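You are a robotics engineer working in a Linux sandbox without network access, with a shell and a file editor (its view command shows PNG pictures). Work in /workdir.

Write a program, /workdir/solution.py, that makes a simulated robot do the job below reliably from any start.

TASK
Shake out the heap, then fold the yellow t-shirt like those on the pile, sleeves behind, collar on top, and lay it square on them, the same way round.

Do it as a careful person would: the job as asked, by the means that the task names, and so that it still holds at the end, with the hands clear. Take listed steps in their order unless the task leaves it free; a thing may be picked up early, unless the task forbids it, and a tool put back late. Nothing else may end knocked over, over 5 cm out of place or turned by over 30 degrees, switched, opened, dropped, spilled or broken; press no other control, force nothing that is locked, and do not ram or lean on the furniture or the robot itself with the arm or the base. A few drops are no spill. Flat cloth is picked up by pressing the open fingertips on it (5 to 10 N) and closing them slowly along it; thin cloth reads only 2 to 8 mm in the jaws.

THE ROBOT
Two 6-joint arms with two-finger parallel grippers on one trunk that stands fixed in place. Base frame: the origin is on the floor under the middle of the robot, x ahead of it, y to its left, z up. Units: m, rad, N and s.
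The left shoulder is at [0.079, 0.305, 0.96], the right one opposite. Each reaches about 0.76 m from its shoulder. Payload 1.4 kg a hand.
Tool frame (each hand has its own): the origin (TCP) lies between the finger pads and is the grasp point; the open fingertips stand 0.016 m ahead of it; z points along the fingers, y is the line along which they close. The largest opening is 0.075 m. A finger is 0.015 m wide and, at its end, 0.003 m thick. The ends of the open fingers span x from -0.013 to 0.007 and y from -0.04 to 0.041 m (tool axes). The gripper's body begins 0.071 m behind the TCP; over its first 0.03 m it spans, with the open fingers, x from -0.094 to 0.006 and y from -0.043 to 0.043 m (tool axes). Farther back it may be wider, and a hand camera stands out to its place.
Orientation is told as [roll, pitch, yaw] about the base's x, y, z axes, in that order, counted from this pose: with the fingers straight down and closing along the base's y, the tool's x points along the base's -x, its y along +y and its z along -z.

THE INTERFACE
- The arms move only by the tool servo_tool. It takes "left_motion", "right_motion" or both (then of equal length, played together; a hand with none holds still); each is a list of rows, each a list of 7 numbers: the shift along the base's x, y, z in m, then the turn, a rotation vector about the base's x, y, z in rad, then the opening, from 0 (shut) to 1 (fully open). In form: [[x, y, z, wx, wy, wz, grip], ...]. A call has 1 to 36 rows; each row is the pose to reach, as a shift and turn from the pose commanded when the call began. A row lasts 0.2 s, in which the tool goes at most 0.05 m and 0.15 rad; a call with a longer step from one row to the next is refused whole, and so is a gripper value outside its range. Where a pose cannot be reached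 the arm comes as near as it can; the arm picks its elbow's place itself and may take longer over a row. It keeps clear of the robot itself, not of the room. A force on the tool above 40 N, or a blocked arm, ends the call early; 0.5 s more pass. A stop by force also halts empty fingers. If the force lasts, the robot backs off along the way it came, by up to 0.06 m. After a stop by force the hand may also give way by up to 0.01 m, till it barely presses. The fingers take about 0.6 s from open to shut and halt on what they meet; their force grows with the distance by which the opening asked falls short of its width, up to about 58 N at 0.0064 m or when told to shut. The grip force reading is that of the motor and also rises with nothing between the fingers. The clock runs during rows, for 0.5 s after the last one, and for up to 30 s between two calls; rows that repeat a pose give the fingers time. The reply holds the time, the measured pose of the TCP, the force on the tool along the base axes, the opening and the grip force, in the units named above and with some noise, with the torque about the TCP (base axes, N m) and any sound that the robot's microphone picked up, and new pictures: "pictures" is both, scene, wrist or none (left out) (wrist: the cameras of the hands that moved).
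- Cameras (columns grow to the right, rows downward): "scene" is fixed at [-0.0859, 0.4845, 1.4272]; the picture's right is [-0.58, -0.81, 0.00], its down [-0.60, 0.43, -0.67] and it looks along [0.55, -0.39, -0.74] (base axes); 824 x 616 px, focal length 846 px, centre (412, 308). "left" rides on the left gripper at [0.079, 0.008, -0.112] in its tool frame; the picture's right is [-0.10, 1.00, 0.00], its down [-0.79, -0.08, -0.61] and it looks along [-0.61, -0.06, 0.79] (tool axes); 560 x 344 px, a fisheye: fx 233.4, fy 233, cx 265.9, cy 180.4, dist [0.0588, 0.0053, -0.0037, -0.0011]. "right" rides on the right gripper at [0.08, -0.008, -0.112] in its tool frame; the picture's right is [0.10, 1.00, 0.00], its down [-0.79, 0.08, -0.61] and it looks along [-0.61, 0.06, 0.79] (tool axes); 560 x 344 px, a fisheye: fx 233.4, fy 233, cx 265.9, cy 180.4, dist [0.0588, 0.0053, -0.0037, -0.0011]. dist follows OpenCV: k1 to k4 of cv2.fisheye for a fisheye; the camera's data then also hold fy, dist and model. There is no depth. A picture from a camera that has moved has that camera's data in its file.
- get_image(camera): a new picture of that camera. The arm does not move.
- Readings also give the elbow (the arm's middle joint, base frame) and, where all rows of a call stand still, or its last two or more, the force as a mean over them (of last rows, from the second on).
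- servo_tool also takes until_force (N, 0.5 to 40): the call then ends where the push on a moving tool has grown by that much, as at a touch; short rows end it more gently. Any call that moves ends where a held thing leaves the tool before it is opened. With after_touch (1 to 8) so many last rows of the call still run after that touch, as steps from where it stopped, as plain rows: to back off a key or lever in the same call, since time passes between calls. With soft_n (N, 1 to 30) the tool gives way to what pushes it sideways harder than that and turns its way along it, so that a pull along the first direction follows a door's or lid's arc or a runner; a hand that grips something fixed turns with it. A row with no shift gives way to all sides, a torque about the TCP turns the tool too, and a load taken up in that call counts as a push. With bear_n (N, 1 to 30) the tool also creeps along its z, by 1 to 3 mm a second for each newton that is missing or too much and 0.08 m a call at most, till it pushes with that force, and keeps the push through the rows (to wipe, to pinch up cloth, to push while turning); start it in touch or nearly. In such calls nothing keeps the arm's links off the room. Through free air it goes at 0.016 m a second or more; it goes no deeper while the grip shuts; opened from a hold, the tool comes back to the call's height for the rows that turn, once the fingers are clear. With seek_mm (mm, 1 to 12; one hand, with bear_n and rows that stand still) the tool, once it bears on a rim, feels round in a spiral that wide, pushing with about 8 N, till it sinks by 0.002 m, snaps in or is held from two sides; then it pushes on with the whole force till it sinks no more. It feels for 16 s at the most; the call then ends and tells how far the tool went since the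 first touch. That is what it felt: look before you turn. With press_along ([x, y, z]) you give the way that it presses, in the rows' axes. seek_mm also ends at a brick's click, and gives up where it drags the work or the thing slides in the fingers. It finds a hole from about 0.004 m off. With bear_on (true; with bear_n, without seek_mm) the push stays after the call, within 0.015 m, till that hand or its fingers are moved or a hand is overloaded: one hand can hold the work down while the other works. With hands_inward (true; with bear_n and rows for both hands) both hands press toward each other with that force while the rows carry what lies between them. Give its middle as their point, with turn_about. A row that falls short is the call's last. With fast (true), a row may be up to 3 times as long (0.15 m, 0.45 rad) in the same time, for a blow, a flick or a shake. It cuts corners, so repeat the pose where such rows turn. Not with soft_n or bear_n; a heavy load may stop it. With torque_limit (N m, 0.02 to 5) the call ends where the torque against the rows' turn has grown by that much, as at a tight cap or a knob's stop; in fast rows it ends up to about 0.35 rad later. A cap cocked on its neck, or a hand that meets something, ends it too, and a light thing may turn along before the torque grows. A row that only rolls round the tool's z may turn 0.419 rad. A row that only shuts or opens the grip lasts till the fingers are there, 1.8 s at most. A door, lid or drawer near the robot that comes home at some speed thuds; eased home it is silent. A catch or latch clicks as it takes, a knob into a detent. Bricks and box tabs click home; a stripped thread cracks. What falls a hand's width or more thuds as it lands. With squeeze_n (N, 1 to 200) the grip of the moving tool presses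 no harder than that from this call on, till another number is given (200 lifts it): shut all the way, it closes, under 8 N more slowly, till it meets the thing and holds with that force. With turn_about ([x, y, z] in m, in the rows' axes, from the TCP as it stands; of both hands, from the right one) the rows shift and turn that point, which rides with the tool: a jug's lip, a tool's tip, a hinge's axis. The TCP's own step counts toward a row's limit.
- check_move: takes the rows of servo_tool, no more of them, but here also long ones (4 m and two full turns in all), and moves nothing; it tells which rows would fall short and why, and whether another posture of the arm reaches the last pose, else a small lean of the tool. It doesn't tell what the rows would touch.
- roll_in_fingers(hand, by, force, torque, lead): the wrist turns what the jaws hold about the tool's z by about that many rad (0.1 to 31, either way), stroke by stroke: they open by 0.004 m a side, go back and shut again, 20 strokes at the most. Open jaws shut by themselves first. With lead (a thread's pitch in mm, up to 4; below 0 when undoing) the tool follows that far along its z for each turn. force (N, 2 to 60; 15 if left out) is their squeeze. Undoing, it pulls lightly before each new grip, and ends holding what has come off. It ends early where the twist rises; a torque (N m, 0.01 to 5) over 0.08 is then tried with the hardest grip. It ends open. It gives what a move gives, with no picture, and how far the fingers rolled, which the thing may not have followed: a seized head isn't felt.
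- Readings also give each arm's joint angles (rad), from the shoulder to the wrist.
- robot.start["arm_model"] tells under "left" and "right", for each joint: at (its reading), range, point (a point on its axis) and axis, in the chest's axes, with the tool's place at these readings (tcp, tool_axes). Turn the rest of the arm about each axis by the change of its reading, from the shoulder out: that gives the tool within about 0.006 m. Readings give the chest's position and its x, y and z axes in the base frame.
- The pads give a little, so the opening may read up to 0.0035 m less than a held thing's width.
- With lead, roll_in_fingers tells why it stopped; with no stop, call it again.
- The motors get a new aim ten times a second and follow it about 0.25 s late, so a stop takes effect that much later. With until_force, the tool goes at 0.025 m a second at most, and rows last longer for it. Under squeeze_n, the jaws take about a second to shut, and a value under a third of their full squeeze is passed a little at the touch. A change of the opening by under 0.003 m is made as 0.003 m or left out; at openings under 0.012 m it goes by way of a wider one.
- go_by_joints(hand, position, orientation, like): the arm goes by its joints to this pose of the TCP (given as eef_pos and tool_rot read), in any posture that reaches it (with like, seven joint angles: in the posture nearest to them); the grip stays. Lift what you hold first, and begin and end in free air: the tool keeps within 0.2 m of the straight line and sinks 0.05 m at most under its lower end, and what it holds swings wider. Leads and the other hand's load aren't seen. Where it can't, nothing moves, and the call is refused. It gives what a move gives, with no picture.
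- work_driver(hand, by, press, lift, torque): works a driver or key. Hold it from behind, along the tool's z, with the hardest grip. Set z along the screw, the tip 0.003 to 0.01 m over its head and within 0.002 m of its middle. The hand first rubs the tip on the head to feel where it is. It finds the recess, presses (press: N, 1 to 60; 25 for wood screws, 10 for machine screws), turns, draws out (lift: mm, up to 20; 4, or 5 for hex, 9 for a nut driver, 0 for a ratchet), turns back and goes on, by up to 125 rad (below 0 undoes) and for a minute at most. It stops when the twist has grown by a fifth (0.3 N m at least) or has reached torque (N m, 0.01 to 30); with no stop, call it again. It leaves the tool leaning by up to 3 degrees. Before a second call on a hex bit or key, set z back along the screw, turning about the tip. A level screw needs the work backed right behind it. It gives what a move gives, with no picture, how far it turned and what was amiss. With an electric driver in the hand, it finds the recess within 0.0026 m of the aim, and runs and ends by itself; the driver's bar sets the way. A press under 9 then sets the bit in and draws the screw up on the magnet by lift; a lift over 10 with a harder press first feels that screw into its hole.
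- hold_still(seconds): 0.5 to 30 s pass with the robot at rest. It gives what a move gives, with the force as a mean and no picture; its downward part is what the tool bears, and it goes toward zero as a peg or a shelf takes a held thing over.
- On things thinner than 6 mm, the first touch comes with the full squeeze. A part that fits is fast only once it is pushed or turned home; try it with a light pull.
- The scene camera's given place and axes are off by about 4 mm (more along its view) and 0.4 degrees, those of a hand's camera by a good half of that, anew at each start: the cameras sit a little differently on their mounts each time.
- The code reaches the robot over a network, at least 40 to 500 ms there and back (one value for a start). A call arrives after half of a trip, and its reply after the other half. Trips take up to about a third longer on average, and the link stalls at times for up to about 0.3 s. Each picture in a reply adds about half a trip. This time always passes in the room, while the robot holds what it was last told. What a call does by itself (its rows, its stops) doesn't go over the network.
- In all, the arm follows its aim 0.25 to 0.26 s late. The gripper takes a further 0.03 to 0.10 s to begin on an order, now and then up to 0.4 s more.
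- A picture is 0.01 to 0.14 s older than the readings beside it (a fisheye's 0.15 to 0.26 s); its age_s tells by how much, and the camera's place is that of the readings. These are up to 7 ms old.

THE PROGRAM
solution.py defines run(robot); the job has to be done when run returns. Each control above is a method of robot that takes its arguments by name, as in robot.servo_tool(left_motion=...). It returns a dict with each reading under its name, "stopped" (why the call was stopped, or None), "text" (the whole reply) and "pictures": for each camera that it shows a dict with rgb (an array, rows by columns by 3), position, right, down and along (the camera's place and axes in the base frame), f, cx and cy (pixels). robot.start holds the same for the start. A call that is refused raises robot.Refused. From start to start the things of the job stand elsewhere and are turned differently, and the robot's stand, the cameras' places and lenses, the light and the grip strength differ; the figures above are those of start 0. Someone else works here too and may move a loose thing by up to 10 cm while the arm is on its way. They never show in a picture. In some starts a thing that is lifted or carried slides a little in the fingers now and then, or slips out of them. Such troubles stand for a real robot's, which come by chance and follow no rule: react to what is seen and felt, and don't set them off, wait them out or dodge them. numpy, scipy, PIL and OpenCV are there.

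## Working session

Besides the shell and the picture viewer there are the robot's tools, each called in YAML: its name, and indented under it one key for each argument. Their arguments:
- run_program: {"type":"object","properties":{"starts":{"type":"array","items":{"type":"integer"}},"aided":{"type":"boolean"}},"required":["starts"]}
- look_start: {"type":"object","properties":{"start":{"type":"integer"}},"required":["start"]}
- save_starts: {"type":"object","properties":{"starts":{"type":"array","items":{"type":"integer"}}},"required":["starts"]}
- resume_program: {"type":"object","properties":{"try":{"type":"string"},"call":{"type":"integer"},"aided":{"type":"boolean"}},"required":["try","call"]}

Start 0 reads:
t: 0.0
left_eef_pos: [0.3085, 0.3783, 0.9765]
left_tool_rot: [0.006, 0.0, -0.005]
left_force: [-0.2, -0.2, -0.6]
left_ft_torque: [-0.03, -0.01, -0.05]
left_opening: 0.0751
left_finger_force: 0.0
left_joint angles: [-0.258, 0.115, 0.0, 1.717, 1.309, 1.576, -0.262]
left_elbow: [0.109, 0.3129, 1.2218]
right_eef_pos: [0.2719, 0.0222, 0.9772]
right_tool_rot: [0.005, 0.002, 0.004]
right_force: [-0.9, -1.1, -0.3]
right_ft_torque: [0.02, 0.02, -0.02]
right_opening: 0.0751
right_finger_force: 0.2
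right_joint angles: [0.897, 0.562, 0.0, 1.114, 1.463, 1.566, 0.894]
right_elbow: [0.16, -0.174, 1.183]
chest position: [-0.0, -0.0, 0.96]
chest axes: [[1.0, 0.0, 0.0], [0.0, 1.0, 0.0], [0.0, 0.0, 1.0]]
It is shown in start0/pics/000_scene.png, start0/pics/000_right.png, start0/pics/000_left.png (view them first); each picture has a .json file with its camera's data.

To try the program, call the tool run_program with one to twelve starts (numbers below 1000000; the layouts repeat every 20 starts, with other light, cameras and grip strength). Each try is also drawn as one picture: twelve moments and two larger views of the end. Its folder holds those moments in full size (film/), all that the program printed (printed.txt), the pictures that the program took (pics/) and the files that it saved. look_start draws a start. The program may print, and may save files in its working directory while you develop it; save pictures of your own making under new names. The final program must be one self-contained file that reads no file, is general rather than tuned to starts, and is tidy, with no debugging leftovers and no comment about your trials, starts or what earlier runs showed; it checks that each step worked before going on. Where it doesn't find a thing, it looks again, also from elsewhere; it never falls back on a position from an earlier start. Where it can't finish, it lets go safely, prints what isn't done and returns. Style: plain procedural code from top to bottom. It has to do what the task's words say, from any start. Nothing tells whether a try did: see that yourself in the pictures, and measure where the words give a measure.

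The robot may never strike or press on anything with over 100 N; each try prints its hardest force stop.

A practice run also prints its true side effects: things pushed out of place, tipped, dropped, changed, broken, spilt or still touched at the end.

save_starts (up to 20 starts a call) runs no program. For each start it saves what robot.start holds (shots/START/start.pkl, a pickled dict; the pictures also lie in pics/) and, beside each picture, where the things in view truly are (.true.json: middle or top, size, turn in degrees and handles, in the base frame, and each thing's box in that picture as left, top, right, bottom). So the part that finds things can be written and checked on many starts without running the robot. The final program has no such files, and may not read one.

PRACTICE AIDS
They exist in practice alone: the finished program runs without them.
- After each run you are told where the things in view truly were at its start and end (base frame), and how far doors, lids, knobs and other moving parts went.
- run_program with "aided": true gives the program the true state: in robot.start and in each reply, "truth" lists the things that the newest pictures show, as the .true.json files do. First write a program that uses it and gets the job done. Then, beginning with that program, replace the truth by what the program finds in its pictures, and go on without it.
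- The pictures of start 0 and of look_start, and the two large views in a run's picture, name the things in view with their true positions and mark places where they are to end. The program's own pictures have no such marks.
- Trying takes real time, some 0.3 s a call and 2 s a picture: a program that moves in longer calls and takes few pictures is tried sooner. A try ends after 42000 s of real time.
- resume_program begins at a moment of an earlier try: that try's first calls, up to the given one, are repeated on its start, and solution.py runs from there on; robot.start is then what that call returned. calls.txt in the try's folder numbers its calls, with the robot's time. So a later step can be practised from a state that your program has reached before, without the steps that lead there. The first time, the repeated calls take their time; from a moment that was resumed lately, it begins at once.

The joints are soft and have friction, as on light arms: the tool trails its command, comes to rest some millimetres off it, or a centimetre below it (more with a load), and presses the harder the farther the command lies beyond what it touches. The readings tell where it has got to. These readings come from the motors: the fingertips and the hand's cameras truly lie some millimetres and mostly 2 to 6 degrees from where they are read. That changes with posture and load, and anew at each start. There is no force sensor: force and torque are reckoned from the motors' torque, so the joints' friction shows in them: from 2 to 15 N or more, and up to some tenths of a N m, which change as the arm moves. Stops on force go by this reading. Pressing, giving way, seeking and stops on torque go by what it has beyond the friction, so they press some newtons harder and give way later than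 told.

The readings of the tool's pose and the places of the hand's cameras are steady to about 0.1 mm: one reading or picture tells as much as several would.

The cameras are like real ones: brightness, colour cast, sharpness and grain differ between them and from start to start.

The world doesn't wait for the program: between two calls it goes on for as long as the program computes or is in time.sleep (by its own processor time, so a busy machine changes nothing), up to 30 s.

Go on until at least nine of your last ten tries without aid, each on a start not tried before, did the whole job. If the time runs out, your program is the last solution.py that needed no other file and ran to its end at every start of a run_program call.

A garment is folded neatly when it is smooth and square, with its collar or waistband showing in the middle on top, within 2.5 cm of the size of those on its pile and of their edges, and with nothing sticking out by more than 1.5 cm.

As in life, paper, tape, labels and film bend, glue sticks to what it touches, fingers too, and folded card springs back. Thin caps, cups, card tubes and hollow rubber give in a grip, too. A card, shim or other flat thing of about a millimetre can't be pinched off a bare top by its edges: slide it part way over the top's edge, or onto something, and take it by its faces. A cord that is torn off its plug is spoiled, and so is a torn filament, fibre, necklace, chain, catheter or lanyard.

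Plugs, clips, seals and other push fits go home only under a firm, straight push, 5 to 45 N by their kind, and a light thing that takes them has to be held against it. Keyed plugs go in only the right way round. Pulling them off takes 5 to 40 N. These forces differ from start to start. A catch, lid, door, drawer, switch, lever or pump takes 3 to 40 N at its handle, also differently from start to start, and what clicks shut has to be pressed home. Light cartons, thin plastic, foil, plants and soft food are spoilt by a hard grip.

```bash
cd /workdir; ls -laR . | head -50; cat start0/pics/*.json; nproc; free -g; python3 -V; pip list 2>/dev/null
```

```text
.:
total 16
drwxr-xr-x  4 agent agent 4096 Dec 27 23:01 .
drwxr-xr-x 22 root  root  4096 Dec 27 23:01 ..
drwxr-xr-x  2 agent agent 4096 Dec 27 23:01 pics
drwxr-xr-x  3 agent agent 4096 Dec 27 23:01 start0

./pics:
total 8
drwxr-xr-x 2 agent agent 4096 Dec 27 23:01 .
drwxr-xr-x 4 agent agent 4096 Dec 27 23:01 ..

./start0:
total 12
drwxr-xr-x 3 agent agent 4096 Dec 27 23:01 .
drwxr-xr-x 4 agent agent 4096 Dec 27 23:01 ..
drwxr-xr-x 2 agent agent 4096 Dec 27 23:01 pics

./start0/pics:
total 1180
drwxr-xr-x 2 agent agent   4096 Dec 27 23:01 .
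drwxr-xr-x 3 agent agent   4096 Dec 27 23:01 ..
-rw-r--r-- 1 agent agent    272 Jan  1  1970 000_left.json
-rw-r--r-- 1 agent agent 268054 Jan  1  1970 000_left.png
-rw-r--r-- 1 agent agent    274 Jan  1  1970 000_right.json
-rw-r--r-- 1 agent agent 211140 Jan  1  1970 000_right.png
-rw-r--r-- 1 agent agent    200 Jan  1  1970 000_scene.json
-rw-r--r-- 1 agent agent 703168 Jan  1  1970 000_scene.png
{"position": [0.229, 0.3854, 1.0887], "right": [0.1032, 0.9947, 0.0054], "down": [0.7878, -0.085, 0.61], "along": [0.6071, -0.0587, -0.7924], "f": 233.4, "cx": 265.9, "cy": 180.4, "fy": 233.0, "dist": [0.0588, 0.0053, -0.0037, -0.0011], "model": "fisheye", "age_s": 0.181}{"position": [0.1912, 0.014, 1.0897], "right": [-0.1001, 0.9949, 0.0063], "down": [0.7887, 0.0754, 0.6101], "along": [0.6066, 0.0661, -0.7923], "f": 233.4, "cx": 265.9, "cy": 180.4, "fy": 233.0, "dist": [0.0588, 0.0053, -0.0037, -0.0011], "model": "fisheye", "age_s": 0.227}{"position": [-0.0859, 0.4845, 1.4272], "right": [-0.5846, -0.8113, 0.0], "down": [-0.6006, 0.4328, -0.6724], "along": [0.5455, -0.3931, -0.7402], "f": 846.2, "cx": 412.0, "cy": 308.0, "age_s": 0.022}2
               total        used        free      shared  buff/cache   available
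Mem:               3           0           3           0           0           3
Swap:              0           0           0
Python 3.13.15
```

View /workdir/start0/pics/000_scene.png

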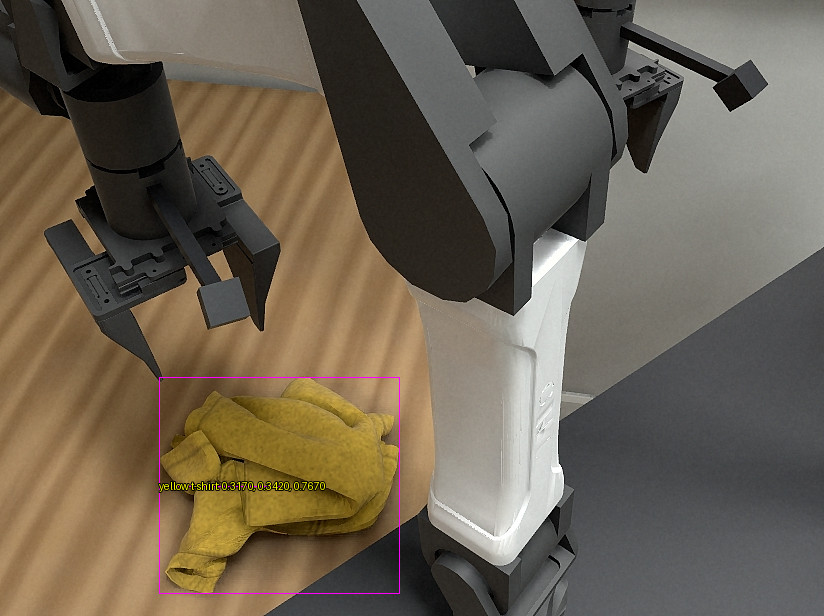

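View /workdir/start0/pics/000_right.png

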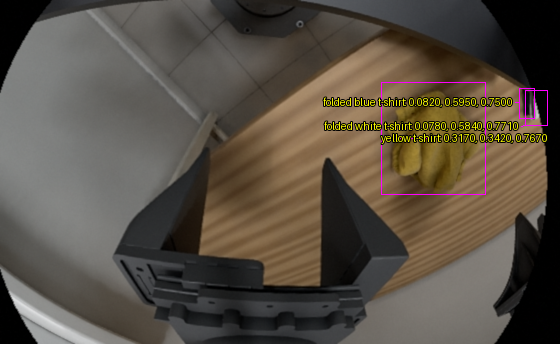

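View /workdir/start0/pics/000_left.png

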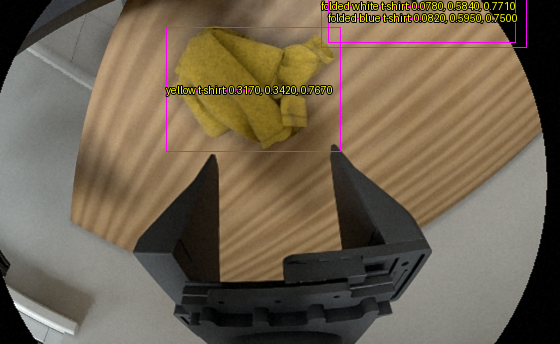

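save_starts:
  starts: [0,1,2,3,4,5,6,7,8,9,10,11,12,13,14,15,16,17,18,19]

```text
shots/0: start.pkl, pics/000_scene.true.json, pics/000_right.true.json, pics/000_left.true.json
shots/1: start.pkl, pics/000_scene.true.json, pics/000_right.true.json, pics/000_left.true.json
shots/2: start.pkl, pics/000_scene.true.json, pics/000_right.true.json, pics/000_left.true.json
shots/3: start.pkl, pics/000_scene.true.json, pics/000_right.true.json, pics/000_left.true.json
shots/4: start.pkl, pics/000_scene.true.json, pics/000_right.true.json, pics/000_left.true.json
shots/5: start.pkl, pics/000_scene.true.json, pics/000_right.true.json, pics/000_left.true.json
shots/6: start.pkl, pics/000_scene.true.json, pics/000_right.true.json, pics/000_left.true.json
shots/7: start.pkl, pics/000_scene.true.json, pics/000_right.true.json, pics/000_left.true.json
shots/8: start.pkl, pics/000_scene.true.json, pics/000_right.true.json, pics/000_left.true.json
shots/9: start.pkl, pics/000_scene.true.json, pics/000_right.true.json, pics/000_left.true.json
shots/10: start.pkl, pics/000_scene.true.json, pics/000_right.true.json, pics/000_left.true.json
shots/11: start.pkl, pics/000_scene.true.json, pics/000_right.true.json, pics/000_left.true.json
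shots/12: start.pkl, pics/000_scene.true.json, pics/000_right.true.json, pics/000_left.true.json
shots/13: start.pkl, pics/000_scene.true.json, pics/000_right.true.json, pics/000_left.true.json
shots/14: start.pkl, pics/000_scene.true.json, pics/000_right.true.json, pics/000_left.true.json
shots/15: start.pkl, pics/000_scene.true.json, pics/000_right.true.json, pics/000_left.true.json
shots/16: start.pkl, pics/000_scene.true.json, pics/000_right.true.json, pics/000_left.true.json
shots/17: start.pkl, pics/000_scene.true.json, pics/000_right.true.json, pics/000_left.true.json
shots/18: start.pkl, pics/000_scene.true.json, pics/000_right.true.json, pics/000_left.true.json
shots/19: start.pkl, pics/000_scene.true.json, pics/000_right.true.json, pics/000_left.true.json
```

look_start:
  start: 1

```text
t: 0.0
left_eef_pos: [0.2444, 0.343, 0.9762]
left_tool_rot: [0.007, -0.004, -0.005]
left_force: [-0.9, -1.3, -1.1]
left_ft_torque: [-0.01, 0.0, -0.01]
left_opening: 0.0749
left_finger_force: 0.1
left_joint angles: [-0.18, -0.155, 0.0, 1.983, 1.311, 1.578, -0.185]
left_elbow: [0.04, 0.2961, 1.2209]
right_eef_pos: [0.273, 0.007, 0.977]
right_tool_rot: [0.007, -0.002, 0.005]
right_force: [-0.6, -1.0, 0.3]
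right_ft_torque: [0.0, -0.01, 0.01]
right_opening: 0.0749
right_finger_force: 0.1
right_joint angles: [0.873, 0.508, 0.0, 1.197, 1.431, 1.567, 0.867]
right_elbow: [0.1549, -0.1859, 1.191]
chest position: [0.0, 0.0001, 0.9599]
chest axes: [[1.0, 0.0, 0.0], [0.0, 1.0, 0.0], [0.0, 0.0, 1.0]]
pictures: runs/002_start1/pics/000_scene.png, runs/002_start1/pics/000_right.png, runs/002_start1/pics/000_left.png
```

```bash
cd /workdir; for i in 0 1 2; do echo == $i; cat shots/$i/pics/*.true.json; echo; done; python3 -c "
import pickle
d=pickle.load(open('shots/0/start.pkl','rb'))
for k,v in d.items():
    if k=='pictures':
        for c,p in v.items(): print(c,{a:(b if a!='rgb' else b.shape) for a,b in p.items()})
    else: print(k,v)
"; python3 -c "
import importlib
for m in 'numpy scipy cv2 PIL matplotlib skimage sklearn torch mujoco numba'.split():
    try: print(m, importlib.import_module(m).__version__)
    except Exception as e: print(m,'no')
"; which gcc g++ cc clang
```

```text
== 0
{"time_s": 0.0, "things": [{"name": "yellow t-shirt", "centre": [0.317, 0.342, 0.767], "corners": [[0.233, 0.291, 0.749], [0.311, 0.226, 0.746], [0.413, 0.401, 0.744], [0.273, 0.463, 0.742]], "top_z": 0.813, "own_corners": [[0.336, 0.289, 0.742], [0.386, 0.355, 0.742], [0.398, 0.397, 0.741], [0.277, 0.26, 0.741]], "lies_open": 0.2, "neck": [0.285, 0.442, 0.749], "box": [166, 27, 340, 151]}, {"name": "folded white t-shirt", "centre": [0.078, 0.584, 0.771], "size": [0.189, 0.229, 0.021], "yaw": -43.0, "tilt": 0, "foot_top_z": [0.761, 0.782], "box": [321, -100, 526, 47]}, {"name": "folded blue t-shirt", "centre": [0.082, 0.595, 0.75], "size": [0.189, 0.229, 0.021], "yaw": -46.0, "tilt": 0, "foot_top_z": [0.738, 0.762], "box": [328, -94, 515, 42]}]}{"time_s": 0.0, "things": [{"name": "yellow t-shirt",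 "centre": [0.317, 0.342, 0.767], "corners": [[0.233, 0.291, 0.749], [0.311, 0.226, 0.746], [0.413, 0.401, 0.744], [0.273, 0.463, 0.742]], "top_z": 0.813, "own_corners": [[0.336, 0.289, 0.742], [0.386, 0.355, 0.742], [0.398, 0.397, 0.741], [0.277, 0.26, 0.741]], "lies_open": 0.2, "neck": [0.285, 0.442, 0.749], "box": [381, 82, 485, 194]}, {"name": "folded white t-shirt", "centre": [0.078, 0.584, 0.771], "size": [0.189, 0.229, 0.021], "yaw": -43.0, "tilt": 0, "foot_top_z": [0.761, 0.782], "box": [525, 90, 547, 125]}, {"name": "folded blue t-shirt", "centre": [0.082, 0.595, 0.75], "size": [0.189, 0.229, 0.021], "yaw": -46.0, "tilt": 0, "foot_top_z": [0.738, 0.762], "box": [519, 88, 534, 118]}]}{"time_s": 0.0, "things": [{"name": "yellow t-shirt", "centre": [0.317, 0.342, 0.767], "corners": [[0.233, 0.291, 0.749], [0.311, 0.226, 0.746], [0.413, 0.401, 0.744], [0.273, 0.463, 0.742]], "top_z": 0.813, "own_corners": [[0.336, 0.289, 0.742], [0.386, 0.355, 0.742], [0.398, 0.397, 0.741], [0.277, 0.26, 0.741]], "lies_open": 0.2, "neck": [0.285, 0.442, 0.749], "box": [159, 377, 399, 593]}, {"name": "folded white t-shirt", "centre": [0.078, 0.584, 0.771], "size": [0.189, 0.229, 0.021], "yaw": -43.0, "tilt": 0, "foot_top_z": [0.761, 0.782]}, {"name": "folded blue t-shirt", "centre": [0.082, 0.595, 0.75], "size": [0.189, 0.229, 0.021], "yaw": -46.0, "tilt": 0, "foot_top_z": [0.738, 0.762]}]}
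== 1
{"time_s": 0.0, "things": [{"name": "yellow t-shirt", "centre": [0.314, 0.372, 0.767], "corners": [[0.212, 0.325, 0.744], [0.344, 0.247, 0.742], [0.404, 0.413, 0.749], [0.332, 0.487, 0.746]], "top_z": 0.813, "own_corners": [[0.301, 0.428, 0.742], [0.244, 0.367, 0.742], [0.228, 0.327, 0.741], [0.363, 0.45, 0.741]], "lies_open": 0.2, "neck": [0.335, 0.27, 0.749], "box": [211, 66, 360, 183]}, {"name": "folded white t-shirt", "centre": [0.046, 0.622, 0.771], "size": [0.189, 0.229, 0.021], "yaw": -60.0, "tilt": 0, "foot_top_z": [0.761, 0.782], "box": [370, -91, 538, 76]}, {"name": "folded blue t-shirt", "centre": [0.053, 0.629, 0.75], "size": [0.189, 0.229, 0.021], "yaw": -62.0, "tilt": 0, "foot_top_z": [0.738, 0.762], "box": [372, -85, 505, 62]}]}{"time_s": 0.0, "things": [{"name": "yellow t-shirt", "centre": [0.314, 0.372, 0.767], "corners": [[0.212, 0.325, 0.744], [0.344, 0.247, 0.742], [0.404, 0.413, 0.749], [0.332, 0.487, 0.746]], "top_z": 0.813, "own_corners": [[0.301, 0.428, 0.742], [0.244, 0.367, 0.742], [0.228, 0.327, 0.741], [0.363, 0.45, 0.741]], "lies_open": 0.2, "neck": [0.335, 0.27, 0.749], "box": [396, 78, 507, 197]}, {"name": "folded white t-shirt", "centre": [0.046, 0.622, 0.771], "size": [0.189, 0.229, 0.021], "yaw": -60.0, "tilt": 0, "foot_top_z": [0.761, 0.782]}, {"name": "folded blue t-shirt", "centre": [0.053, 0.629, 0.75], "size": [0.189, 0.229, 0.021], "yaw": -62.0, "tilt": 0, "foot_top_z": [0.738, 0.762]}]}{"time_s": 0.0, "things": [{"name": "yellow t-shirt", "centre": [0.314, 0.372, 0.767], "corners": [[0.212, 0.325, 0.744], [0.344, 0.247, 0.742], [0.404, 0.413, 0.749], [0.332, 0.487, 0.746]], "top_z": 0.813, "own_corners": [[0.301, 0.428, 0.742], [0.244, 0.367, 0.742], [0.228, 0.327, 0.741], [0.363, 0.45, 0.741]], "lies_open": 0.2, "neck": [0.335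, 0.27, 0.749], "box": [150, 403, 413, 616]}, {"name": "folded white t-shirt", "centre": [0.046, 0.622, 0.771], "size": [0.189, 0.229, 0.021], "yaw": -60.0, "tilt": 0, "foot_top_z": [0.761, 0.782]}, {"name": "folded blue t-shirt", "centre": [0.053, 0.629, 0.75], "size": [0.189, 0.229, 0.021], "yaw": -62.0, "tilt": 0, "foot_top_z": [0.738, 0.762]}]}
== 2
{"time_s": 0.0, "things": [{"name": "yellow t-shirt", "centre": [0.328, 0.35, 0.767], "corners": [[0.319, 0.252, 0.749], [0.418, 0.277, 0.746], [0.338, 0.462, 0.744], [0.205, 0.386, 0.742]], "top_z": 0.813, "own_corners": [[0.383, 0.334, 0.742], [0.359, 0.414, 0.742], [0.332, 0.448, 0.741], [0.371, 0.269, 0.741]], "lies_open": 0.2, "neck": [0.229, 0.383, 0.749], "box": [198, 7, 333, 140]}, {"name": "folded white t-shirt", "centre": [0.011, 0.572, 0.771], "size": [0.189, 0.229, 0.021], "yaw": -47.0, "tilt": 0, "foot_top_z": [0.761, 0.782], "box": [350, -95, 465, -17]}]}{"time_s": 0.0, "things": [{"name": "yellow t-shirt", "centre": [0.328, 0.35, 0.767], "corners": [[0.319, 0.252, 0.749], [0.418, 0.277, 0.746], [0.338, 0.462, 0.744], [0.205, 0.386, 0.742]], "top_z": 0.813, "own_corners": [[0.383, 0.334, 0.742], [0.359, 0.414, 0.742], [0.332, 0.448, 0.741], [0.371, 0.269, 0.741]], "lies_open": 0.2, "neck": [0.229, 0.383, 0.749], "box": [380, 67, 495, 187]}, {"name": "folded white t-shirt", "centre": [0.011, 0.572, 0.771], "size": [0.189, 0.229, 0.021], "yaw": -47.0, "tilt": 0, "foot_top_z": [0.761, 0.782]}]}{"time_s": 0.0, "things": [{"name": "yellow t-shirt", "centre": [0.328, 0.35, 0.767], "corners": [[0.319, 0.252, 0.749], [0.418, 0.277, 0.746], [0.338, 0.462, 0.744], [0.205, 0.386, 0.742]], "top_z": 0.813, "own_corners": [[0.383, 0.334, 0.742], [0.359, 0.414, 0.742], [0.332, 0.448, 0.741], [0.371, 0.269, 0.741]], "lies_open":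 0.2, "neck": [0.229, 0.383, 0.749], "box": [124, 363, 341, 543]}, {"name": "folded white t-shirt", "centre": [0.011, 0.572, 0.771], "size": [0.189, 0.229, 0.021], "yaw": -47.0, "tilt": 0, "foot_top_z": [0.761, 0.782]}]}
stopped None
text t: 0.0
left_eef_pos: [0.3085, 0.3783, 0.9765]
left_tool_rot: [0.006, 0.0, -0.005]
left_force: [-0.2, -0.2, -0.6]
left_ft_torque: [-0.03, -0.01, -0.05]
left_opening: 0.0751
left_finger_force: 0.0
left_joint angles: [-0.258, 0.115, 0.0, 1.717, 1.309, 1.576, -0.262]
left_elbow: [0.109, 0.3129, 1.2218]
right_eef_pos: [0.2719, 0.0222, 0.9772]
right_tool_rot: [0.005, 0.002, 0.004]
right_force: [-0.9, -1.1, -0.3]
right_ft_torque: [0.02, 0.02, -0.02]
right_opening: 0.0751
right_finger_force: 0.2
right_joint angles: [0.897, 0.562, 0.0, 1.114, 1.463, 1.566, 0.894]
right_elbow: [0.16, -0.174, 1.183]
chest position: [-0.0, -0.0, 0.96]
chest axes: [[1.0, 0.0, 0.0], [0.0, 1.0, 0.0], [0.0, 0.0, 1.0]]
t 0.0
left_eef_pos [0.3085, 0.3783, 0.9765]
left_tool_rot [0.006, 0.0, -0.005]
left_force [-0.2, -0.2, -0.6]
left_ft_torque [-0.03, -0.01, -0.05]
left_opening 0.0751
left_finger_force 0.0
left_joint angles [-0.258, 0.115, 0.0, 1.717, 1.309, 1.576, -0.262]
left_elbow [0.109, 0.3129, 1.2218]
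right_eef_pos [0.2719, 0.0222, 0.9772]
right_tool_rot [0.005, 0.002, 0.004]
right_force [-0.9, -1.1, -0.3]
right_ft_torque [0.02, 0.02, -0.02]
right_opening 0.0751
right_finger_force 0.2
right_joint angles [0.897, 0.562, 0.0, 1.114, 1.463, 1.566, 0.894]
right_elbow [0.16, -0.174, 1.183]
chest position [-0.0, -0.0, 0.96]
chest axes [[1.0, 0.0, 0.0], [0.0, 1.0, 0.0], [0.0, 0.0, 1.0]]
scene {'position': array([-0.0859,  0.4845,  1.4272]), 'right': array([-0.5846, -0.8113,  0.    ]), 'down': array([-0.6006,  0.4328, -0.6724]), 'along': array([ 0.5455, -0.3931, -0.7402]), 'f': 846.2, 'cx': 412.0, 'cy': 308.0, 'age_s': 0.022, 'rgb': (616, 824, 3)}
right {'position': array([0.1912, 0.014 , 1.0897]), 'right': array([-0.1001,  0.9949,  0.0063]), 'down': array([0.7887, 0.0754, 0.6101]), 'along': array([ 0.6066,  0.0661, -0.7923]), 'f': 233.4, 'cx': 265.9, 'cy': 180.4, 'fy': 233.0, 'dist': array([ 0.0588,  0.0053, -0.0037, -0.0011]), 'model': 'fisheye', 'age_s': 0.227, 'rgb': (344, 560, 3)}
left {'position': array([0.229 , 0.3854, 1.0887]), 'right': array([0.1032, 0.9947, 0.0054]), 'down': array([ 0.7878, -0.085 ,  0.61  ]), 'along': array([ 0.6071, -0.0587, -0.7924]), 'f': 233.4, 'cx': 265.9, 'cy': 180.4, 'fy': 233.0, 'dist': array([ 0.0588,  0.0053, -0.0037, -0.0011]), 'model': 'fisheye', 'age_s': 0.181, 'rgb': (344, 560, 3)}
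arm_model {'left': {'at': [-0.25796, 0.11502, 0.0, 1.7174, 1.30847, 1.57621, -0.26232], 'range': [[-2.58309, 3.01942], [-1.53589, 2.05949], [0.0, 0.0], [0.03491, 3.05433], [-1.53589, 1.53589], [0.03491, 3.10669], [-2.05949, 2.05949]], 'point': [[0.06, 0.3, -0.0409], [0.0793, 0.3051, 0.0], [0.0793, 0.3051, 0.0], [0.1087, 0.3128, 0.2623], [0.3525, 0.3771, 0.2568], [0.3907, 0.3872, 0.1829], [0.3525, 0.3774, 0.1475]], 'axis': [[0.0, 0.0, -1.0], [-0.2551, 0.9669, 0.0], [0.0, 0.0, 0.0], [-0.2551, 0.9669, 0.0], [-0.2551, 0.9669, 0.0], [0.9669, 0.2551, 0.0006], [0.0007, -0.0053, 1.0]], 'slides': [False, False, False, False, False, False, False], 'tcp': [0.3084, 0.3782, 0.0166], 'tool_axes': [[-1.0, 0.0044, 0.0008], [0.0044, 1.0, 0.0053], [-0.0007, 0.0053, -1.0]]}, 'right': {'at': [0.89762, 0.56269, 0.0, 1.11265, 1.46259, 1.56556, 0.89361], 'range': [[-2.58309, 3.01942], [-1.53589, 2.05949], [0.0, 0.0], [0.03491, 3.05433], [-1.53589, 1.53589], [0.03491, 3.10669], [-2.05949, 2.05949]], 'point': [[0.06, -0.3, -0.0409], [0.0724, -0.2843, 0.0], [0.0724, -0.2843, 0.0], [0.1603, -0.1742, 0.2233], [0.3161, 0.0212, 0.2574], [0.3409, 0.0522, 0.1835], [0.3162, 0.0216, 0.1481]], 'axis': [[0.0, 0.0, 1.0], [-0.7818, 0.6235, 0.0], [0.0, 0.0, 0.0], [-0.7818, 0.6235, 0.0], [-0.7818, 0.6235, 0.0], [-0.6235, -0.7818, -0.0035], [-0.0018, 0.006, -1.0]], 'slides': [False, False, False, False, False, False, False], 'tcp': [0.272, 0.0222, 0.0172], 'tool_axes': [[-1.0, -0.004, 0.0018], [-0.0039, 1.0, 0.006], [-0.0018, 0.006, -1.0]]}}
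numpy 2.3.5
scipy 1.16.1
cv2 4.12.0
PIL 12.3.0
matplotlib no
skimage no
sklearn no
torch no
mujoco 3.10.0
numba nowhich: no gcc in (/usr/local/sbin:/usr/local/bin:/usr/sbin:/usr/bin:/sbin:/bin)
which: no g++ in (/usr/local/sbin:/usr/local/bin:/usr/sbin:/usr/bin:/sbin:/bin)
which: no cc in (/usr/local/sbin:/usr/local/bin:/usr/sbin:/usr/bin:/sbin:/bin)
which: no clang in (/usr/local/sbin:/usr/local/bin:/usr/sbin:/usr/bin:/sbin:/bin)
```

```bash
cd /workdir; mkdir -p dev view; cat > dev/mont.py <<'E'
import sys, cv2, numpy as np
def mont(ims, cols, w=None, labels=None):
    out=[]
    for i,im in enumerate(ims):
        if isinstance(im,str): im=cv2.imread(im)
        if w: im=cv2.resize(im,(w,int(im.shape[0]*w/im.shape[1])),interpolation=cv2.INTER_AREA if w<im.shape[1] else cv2.INTER_CUBIC)
        im=im.copy()
        if labels: cv2.putText(im,str(labels[i]),(4,16),0,0.5,(0,0,255),2)
        out.append(im)
    H=max(i.shape[0] for i in out); W=max(i.shape[1] for i in out)
    rows=(len(out)+cols-1)//cols
    M=np.zeros((rows*H,cols*W,3),np.uint8)
    for i,im in enumerate(out):
        M[i//cols*H:i//cols*H+im.shape[0], i%cols*W:i%cols*W+im.shape[1]]=im
    return M
if __name__=='__main__':
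    o,cols,w=sys.argv[1],int(sys.argv[2]),int(sys.argv[3])
    fs=sys.argv[4:]
    cv2.imwrite(o,mont(fs,cols,w,['/'.join(f.split('/')[-3:]).replace('pics/','').replace('.png','')[-26:] for f in fs]))
E
python3 dev/mont.py view/a.png 5 400 $(for i in $(seq 0 19); do echo shots/$i/pics/000_scene.png; done)
python3 dev/mont.py view/b.png 5 400 $(for i in $(seq 0 19); do echo shots/$i/pics/000_left.png; done)
```

```text
(no output)
```

View /workdir/view/a.png

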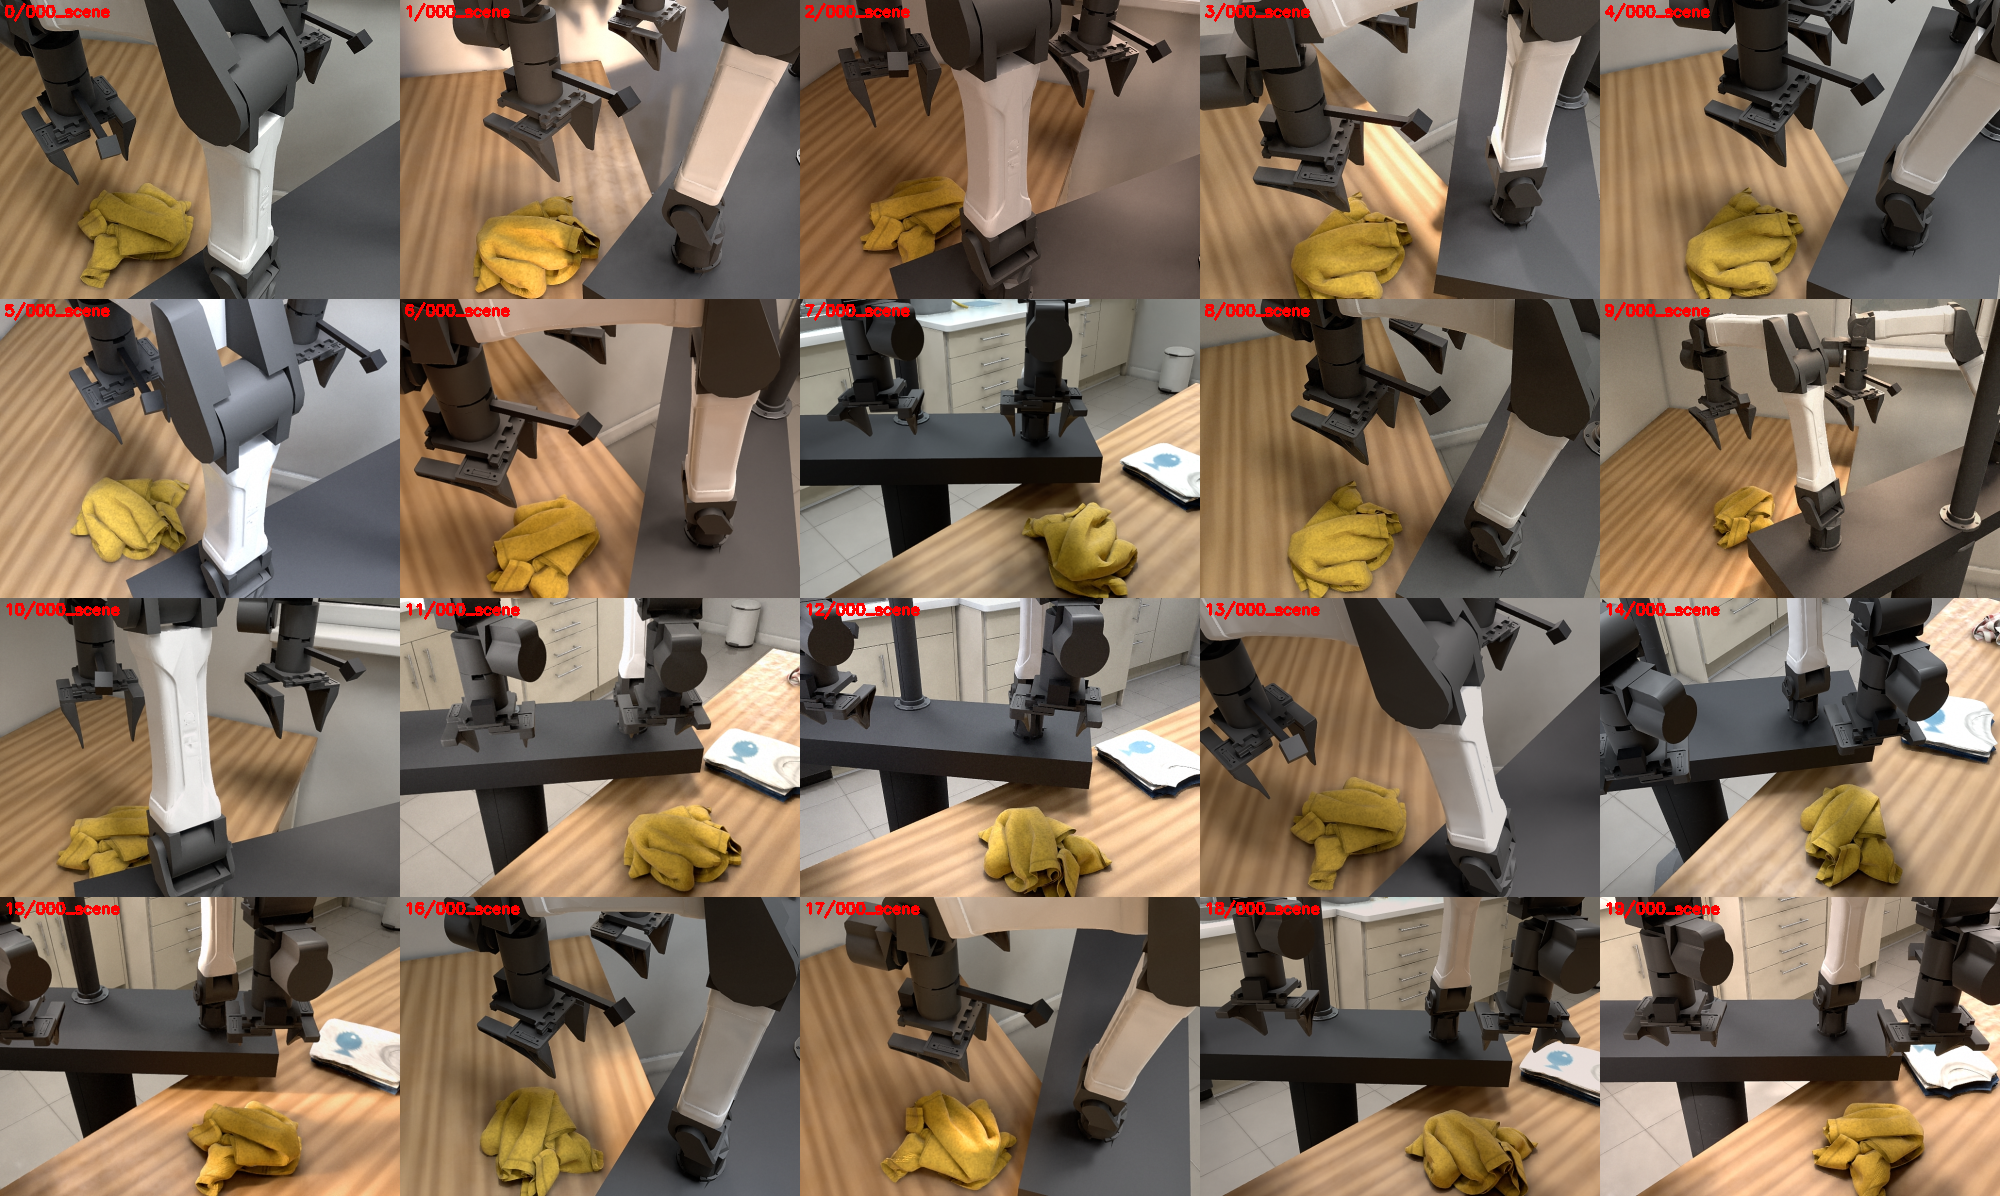

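```bash
cd /workdir; python3 - <<'E'
import json,pickle,numpy as np
for i in range(20):
    T={}
    for c in 'scene left right'.split():
        for t in json.load(open(f'shots/{i}/pics/000_{c}.true.json'))['things']: T[t['name']]=t
    d=pickle.load(open(f'shots/{i}/start.pkl','rb'))
    s=d['pictures']['scene']
    y=T['yellow t-shirt']
    oc=np.array(y['own_corners'])
    print(i,'cam',s['position'].round(2),s['along'].round(2),round(s['f']),s['rgb'].shape,'L',np.round(d['left_eef_pos'],2),'R',np.round(d['right_eef_pos'],2))
    print('    Y',y['centre'],y['top_z'],y['lies_open'],'neck',y['neck'],[round(float(np.linalg.norm(oc[k]-oc[(k+1)%4])),3) for k in range(4)])
    for n,t in T.items():
        if n!='yellow t-shirt': print('    ',n,{k:v for k,v in t.items() if k not in('box','name')})
E
```

```text
0 cam [-0.09  0.48  1.43] [ 0.55 -0.39 -0.74] 846 (616, 824, 3) L [0.31 0.38 0.98] R [0.27 0.02 0.98]
    Y [0.317, 0.342, 0.767] 0.813 0.2 neck [0.285, 0.442, 0.749] [0.083, 0.044, 0.183, 0.066]
     folded white t-shirt {'centre': [0.078, 0.584, 0.771], 'size': [0.189, 0.229, 0.021], 'yaw': -43.0, 'tilt': 0, 'foot_top_z': [0.761, 0.782]}
     folded blue t-shirt {'centre': [0.082, 0.595, 0.75], 'size': [0.189, 0.229, 0.021], 'yaw': -46.0, 'tilt': 0, 'foot_top_z': [0.738, 0.762]}
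1 cam [-0.02  0.66  1.36] [ 0.43 -0.62 -0.66] 846 (616, 824, 3) L [0.24 0.34 0.98] R [0.27 0.01 0.98]
    Y [0.314, 0.372, 0.767] 0.813 0.2 neck [0.335, 0.27, 0.749] [0.083, 0.043, 0.183, 0.066]
     folded white t-shirt {'centre': [0.046, 0.622, 0.771], 'size': [0.189, 0.229, 0.021], 'yaw': -60.0, 'tilt': 0, 'foot_top_z': [0.761, 0.782]}
     folded blue t-shirt {'centre': [0.053, 0.629, 0.75], 'size': [0.189, 0.229, 0.021], 'yaw': -62.0, 'tilt': 0, 'foot_top_z': [0.738, 0.762]}
2 cam [-0.21  0.44  1.34] [ 0.7  -0.34 -0.62] 846 (616, 824, 3) L [0.3  0.35 1.02] R [0.27 0.01 0.98]
    Y [0.328, 0.35, 0.767] 0.813 0.2 neck [0.229, 0.383, 0.749] [0.084, 0.043, 0.183, 0.066]
     folded white t-shirt {'centre': [0.011, 0.572, 0.771], 'size': [0.189, 0.229, 0.021], 'yaw': -47.0, 'tilt': 0, 'foot_top_z': [0.761, 0.782]}
3 cam [0.17 0.7  1.41] [ 0.13 -0.66 -0.74] 846 (616, 824, 3) L [0.29 0.38 0.98] R [0.27 0.03 0.98]
    Y [0.314, 0.372, 0.767] 0.813 0.2 neck [0.336, 0.27, 0.749] [0.082, 0.044, 0.183, 0.066]
     folded white t-shirt {'centre': [0.0, 0.594, 0.771], 'size': [0.189, 0.229, 0.021], 'yaw': -48.0, 'tilt': 0, 'foot_top_z': [0.761, 0.782]}
     folded blue t-shirt {'centre': [0.007, 0.601, 0.75], 'size': [0.189, 0.229, 0.021], 'yaw': -51.0, 'tilt': 0, 'foot_top_z': [0.738, 0.762]}
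4 cam [0.06 0.68 1.4 ] [ 0.28 -0.64 -0.72] 846 (616, 824, 3) L [0.23 0.32 1.01] R [0.27 0.04 0.98]
    Y [0.31, 0.371, 0.767] 0.813 0.2 neck [0.36, 0.28, 0.749] [0.083, 0.043, 0.183, 0.066]
     folded white t-shirt {'centre': [0.089, 0.601, 0.771], 'size': [0.189, 0.229, 0.021], 'yaw': -22.0, 'tilt': 0, 'foot_top_z': [0.761, 0.782]}
     folded blue t-shirt {'centre': [0.09, 0.611, 0.75], 'size': [0.189, 0.229, 0.021], 'yaw': -24.0, 'tilt': 0, 'foot_top_z': [0.738, 0.762]}
5 cam [-0.08  0.44  1.47] [ 0.53 -0.3  -0.79] 846 (616, 824, 3) L [0.3  0.33 1.01] R [0.27 0.04 0.98]
    Y [0.315, 0.372, 0.767] 0.813 0.21 neck [0.33, 0.269, 0.749] [0.083, 0.043, 0.183, 0.066]
6 cam [0.16 0.62 1.45] [ 0.13 -0.6  -0.79] 846 (616, 824, 3) L [0.32 0.36 1.02] R [0.27 0.03 0.98]
    Y [0.318, 0.343, 0.767] 0.813 0.2 neck [0.278, 0.439, 0.749] [0.083, 0.044, 0.183, 0.066]
7 cam [0.91 0.21 1.27] [-0.89  0.01 -0.46] 846 (616, 824, 3) L [0.27 0.28 0.98] R [0.27 0.03 0.98]
    Y [0.326, 0.366, 0.767] 0.813 0.2 neck [0.258, 0.288, 0.749] [0.083, 0.043, 0.183, 0.065]
8 cam [0.07 0.59 1.47] [ 0.29 -0.52 -0.81] 846 (616, 824, 3) L [0.27 0.29 1.  ] R [0.27 0.04 0.98]
    Y [0.31, 0.371, 0.767] 0.813 0.2 neck [0.36, 0.28, 0.749] [0.083, 0.044, 0.183, 0.066]
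9 cam [-0.45  0.69  1.46] [ 0.72 -0.46 -0.51] 846 (616, 824, 3) L [0.32 0.38 1.01] R [0.27 0.03 0.98]
    Y [0.33, 0.357, 0.767] 0.813 0.2 neck [0.226, 0.341, 0.749] [0.083, 0.043, 0.183, 0.065]
10 cam [-0.26  0.41  1.27] [ 0.83 -0.3  -0.48] 846 (616, 824, 3) L [0.34 0.35 0.98] R [0.27 0.04 0.98]
    Y [0.326, 0.348, 0.767] 0.813 0.2 neck [0.234, 0.397, 0.749] [0.084, 0.044, 0.183, 0.065]
     folded white t-shirt {'centre': [0.048, 0.572, 0.771], 'size': [0.189, 0.229, 0.021], 'yaw': -40.0, 'tilt': 0, 'foot_top_z': [0.761, 0.782]}
     folded blue t-shirt {'centre': [0.05, 0.586, 0.75], 'size': [0.189, 0.229, 0.021], 'yaw': -42.0, 'tilt': 0, 'foot_top_z': [0.738, 0.762]}
11 cam [0.84 0.14 1.34] [-0.82  0.1  -0.56] 846 (616, 824, 3) L [0.26 0.3  0.98] R [0.27 0.03 0.98]
    Y [0.324, 0.346, 0.767] 0.813 0.2 neck [0.244, 0.413, 0.749] [0.083, 0.044, 0.182, 0.065]
     folded white t-shirt {'centre': [0.095, 0.602, 0.771], 'size': [0.189, 0.229, 0.021], 'yaw': -44.0, 'tilt': 0, 'foot_top_z': [0.761, 0.782]}
     folded blue t-shirt {'centre': [0.099, 0.612, 0.75], 'size': [0.189, 0.229, 0.021], 'yaw': -47.0, 'tilt': 0, 'foot_top_z': [0.738, 0.762]}
12 cam [0.84 0.36 1.28] [-0.85 -0.13 -0.5 ] 846 (616, 824, 3) L [0.25 0.36 0.98] R [0.27 0.01 0.98]
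    Y [0.313, 0.342, 0.767] 0.813 0.2 neck [0.306, 0.446, 0.749] [0.083, 0.043, 0.183, 0.066]
     folded white t-shirt {'centre': [-0.026, 0.585, 0.771], 'size': [0.189, 0.229, 0.021], 'yaw': -51.0, 'tilt': 0, 'foot_top_z': [0.761, 0.782]}
     folded blue t-shirt {'centre': [-0.018, 0.591, 0.75], 'size': [0.189, 0.229, 0.021], 'yaw': -53.0, 'tilt': 0, 'foot_top_z': [0.738, 0.762]}
13 cam [-0.02  0.55  1.43] [ 0.46 -0.46 -0.76] 846 (616, 824, 3) L [0.33 0.43 0.98] R [0.27 0.05 0.98]
    Y [0.317, 0.342, 0.767] 0.813 0.2 neck [0.281, 0.44, 0.749] [0.083, 0.043, 0.183, 0.066]
     folded white t-shirt {'centre': [0.04, 0.641, 0.771], 'size': [0.189, 0.229, 0.021], 'yaw': -53.0, 'tilt': 0, 'foot_top_z': [0.761, 0.782]}
     folded blue t-shirt {'centre': [0.05, 0.645, 0.75], 'size': [0.189, 0.229, 0.021], 'yaw': -56.0, 'tilt': 0, 'foot_top_z': [0.738, 0.762]}
14 cam [0.71 0.2  1.45] [-0.69  0.1  -0.72] 846 (616, 824, 3) L [0.25 0.37 0.98] R [0.27 0.04 0.98]
    Y [0.301, 0.351, 0.767] 0.813 0.2 neck [0.389, 0.407, 0.749] [0.083, 0.043, 0.182, 0.066]
     folded white t-shirt {'centre': [0.045, 0.658, 0.771], 'size': [0.189, 0.229, 0.021], 'yaw': -22.0, 'tilt': 0, 'foot_top_z': [0.761, 0.782]}
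     folded blue t-shirt {'centre': [0.045, 0.669, 0.75], 'size': [0.189, 0.229, 0.021], 'yaw': -25.0, 'tilt': 0, 'foot_top_z': [0.738, 0.762]}
15 cam [0.8  0.31 1.38] [-0.79 -0.03 -0.62] 846 (616, 824, 3) L [0.27 0.38 0.98] R [0.27 0.01 0.98]
    Y [0.305, 0.368, 0.767] 0.813 0.2 neck [0.386, 0.302, 0.749] [0.083, 0.044, 0.183, 0.065]
     folded white t-shirt {'centre': [0.031, 0.655, 0.771], 'size': [0.189, 0.229, 0.021], 'yaw': -27.0, 'tilt': 0, 'foot_top_z': [0.761, 0.782]}
     folded blue t-shirt {'centre': [0.03, 0.669, 0.75], 'size': [0.189, 0.229, 0.021], 'yaw': -30.0, 'tilt': 0, 'foot_top_z': [0.738, 0.762]}
16 cam [0.04 0.62 1.42] [ 0.34 -0.57 -0.75] 846 (616, 824, 3) L [0.28 0.31 0.98] R [0.27 0.05 0.98]
    Y [0.33, 0.357, 0.767] 0.813 0.2 neck [0.227, 0.34, 0.749] [0.083, 0.043, 0.182, 0.065]
     folded white t-shirt {'centre': [0.066, 0.591, 0.771], 'size': [0.189, 0.229, 0.021], 'yaw': -40.0, 'tilt': 0, 'foot_top_z': [0.761, 0.782]}
     folded blue t-shirt {'centre': [0.069, 0.605, 0.75], 'size': [0.189, 0.229, 0.021], 'yaw': -42.0, 'tilt': 0, 'foot_top_z': [0.738, 0.762]}
17 cam [0.14 0.61 1.46] [ 0.14 -0.56 -0.82] 846 (616, 824, 3) L [0.26 0.3  0.98] R [0.27 0.03 0.98]
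    Y [0.302, 0.35, 0.767] 0.813 0.2 neck [0.383, 0.415, 0.749] [0.084, 0.043, 0.183, 0.066]
     folded white t-shirt {'centre': [0.049, 0.563, 0.771], 'size': [0.189, 0.229, 0.021], 'yaw': -23.0, 'tilt': 0, 'foot_top_z': [0.761, 0.782]}
     folded blue t-shirt {'centre': [0.049, 0.574, 0.75], 'size': [0.189, 0.229, 0.021], 'yaw': -26.0, 'tilt': 0, 'foot_top_z': [0.738, 0.762]}
18 cam [0.87 0.24 1.27] [-0.87 -0.04 -0.49] 846 (616, 824, 3) L [0.31 0.39 0.98] R [0.27 0.01 0.98]
    Y [0.317, 0.342, 0.767] 0.813 0.2 neck [0.284, 0.441, 0.749] [0.083, 0.044, 0.184, 0.066]
     folded white t-shirt {'centre': [0.032, 0.614, 0.771], 'size': [0.189, 0.229, 0.021], 'yaw': -32.0, 'tilt': 0, 'foot_top_z': [0.761, 0.782]}
     folded blue t-shirt {'centre': [0.031, 0.63, 0.75], 'size': [0.189, 0.229, 0.021], 'yaw': -35.0, 'tilt': 0, 'foot_top_z': [0.738, 0.762]}
19 cam [0.83 0.23 1.33] [-0.83  0.01 -0.56] 846 (616, 824, 3) L [0.3  0.4  0.98] R [0.27 0.05 0.98]
    Y [0.301, 0.362, 0.767] 0.813 0.2 neck [0.404, 0.346, 0.749] [0.084, 0.043, 0.183, 0.065]
     folded white t-shirt {'centre': [0.042, 0.565, 0.771], 'size': [0.189, 0.229, 0.021], 'yaw': -75.0, 'tilt': 0, 'foot_top_z': [0.761, 0.782]}
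     folded blue t-shirt {'centre': [0.046, 0.573, 0.75], 'size': [0.189, 0.229, 0.021], 'yaw': -78.0, 'tilt': 0, 'foot_top_z': [0.738, 0.762]}
```

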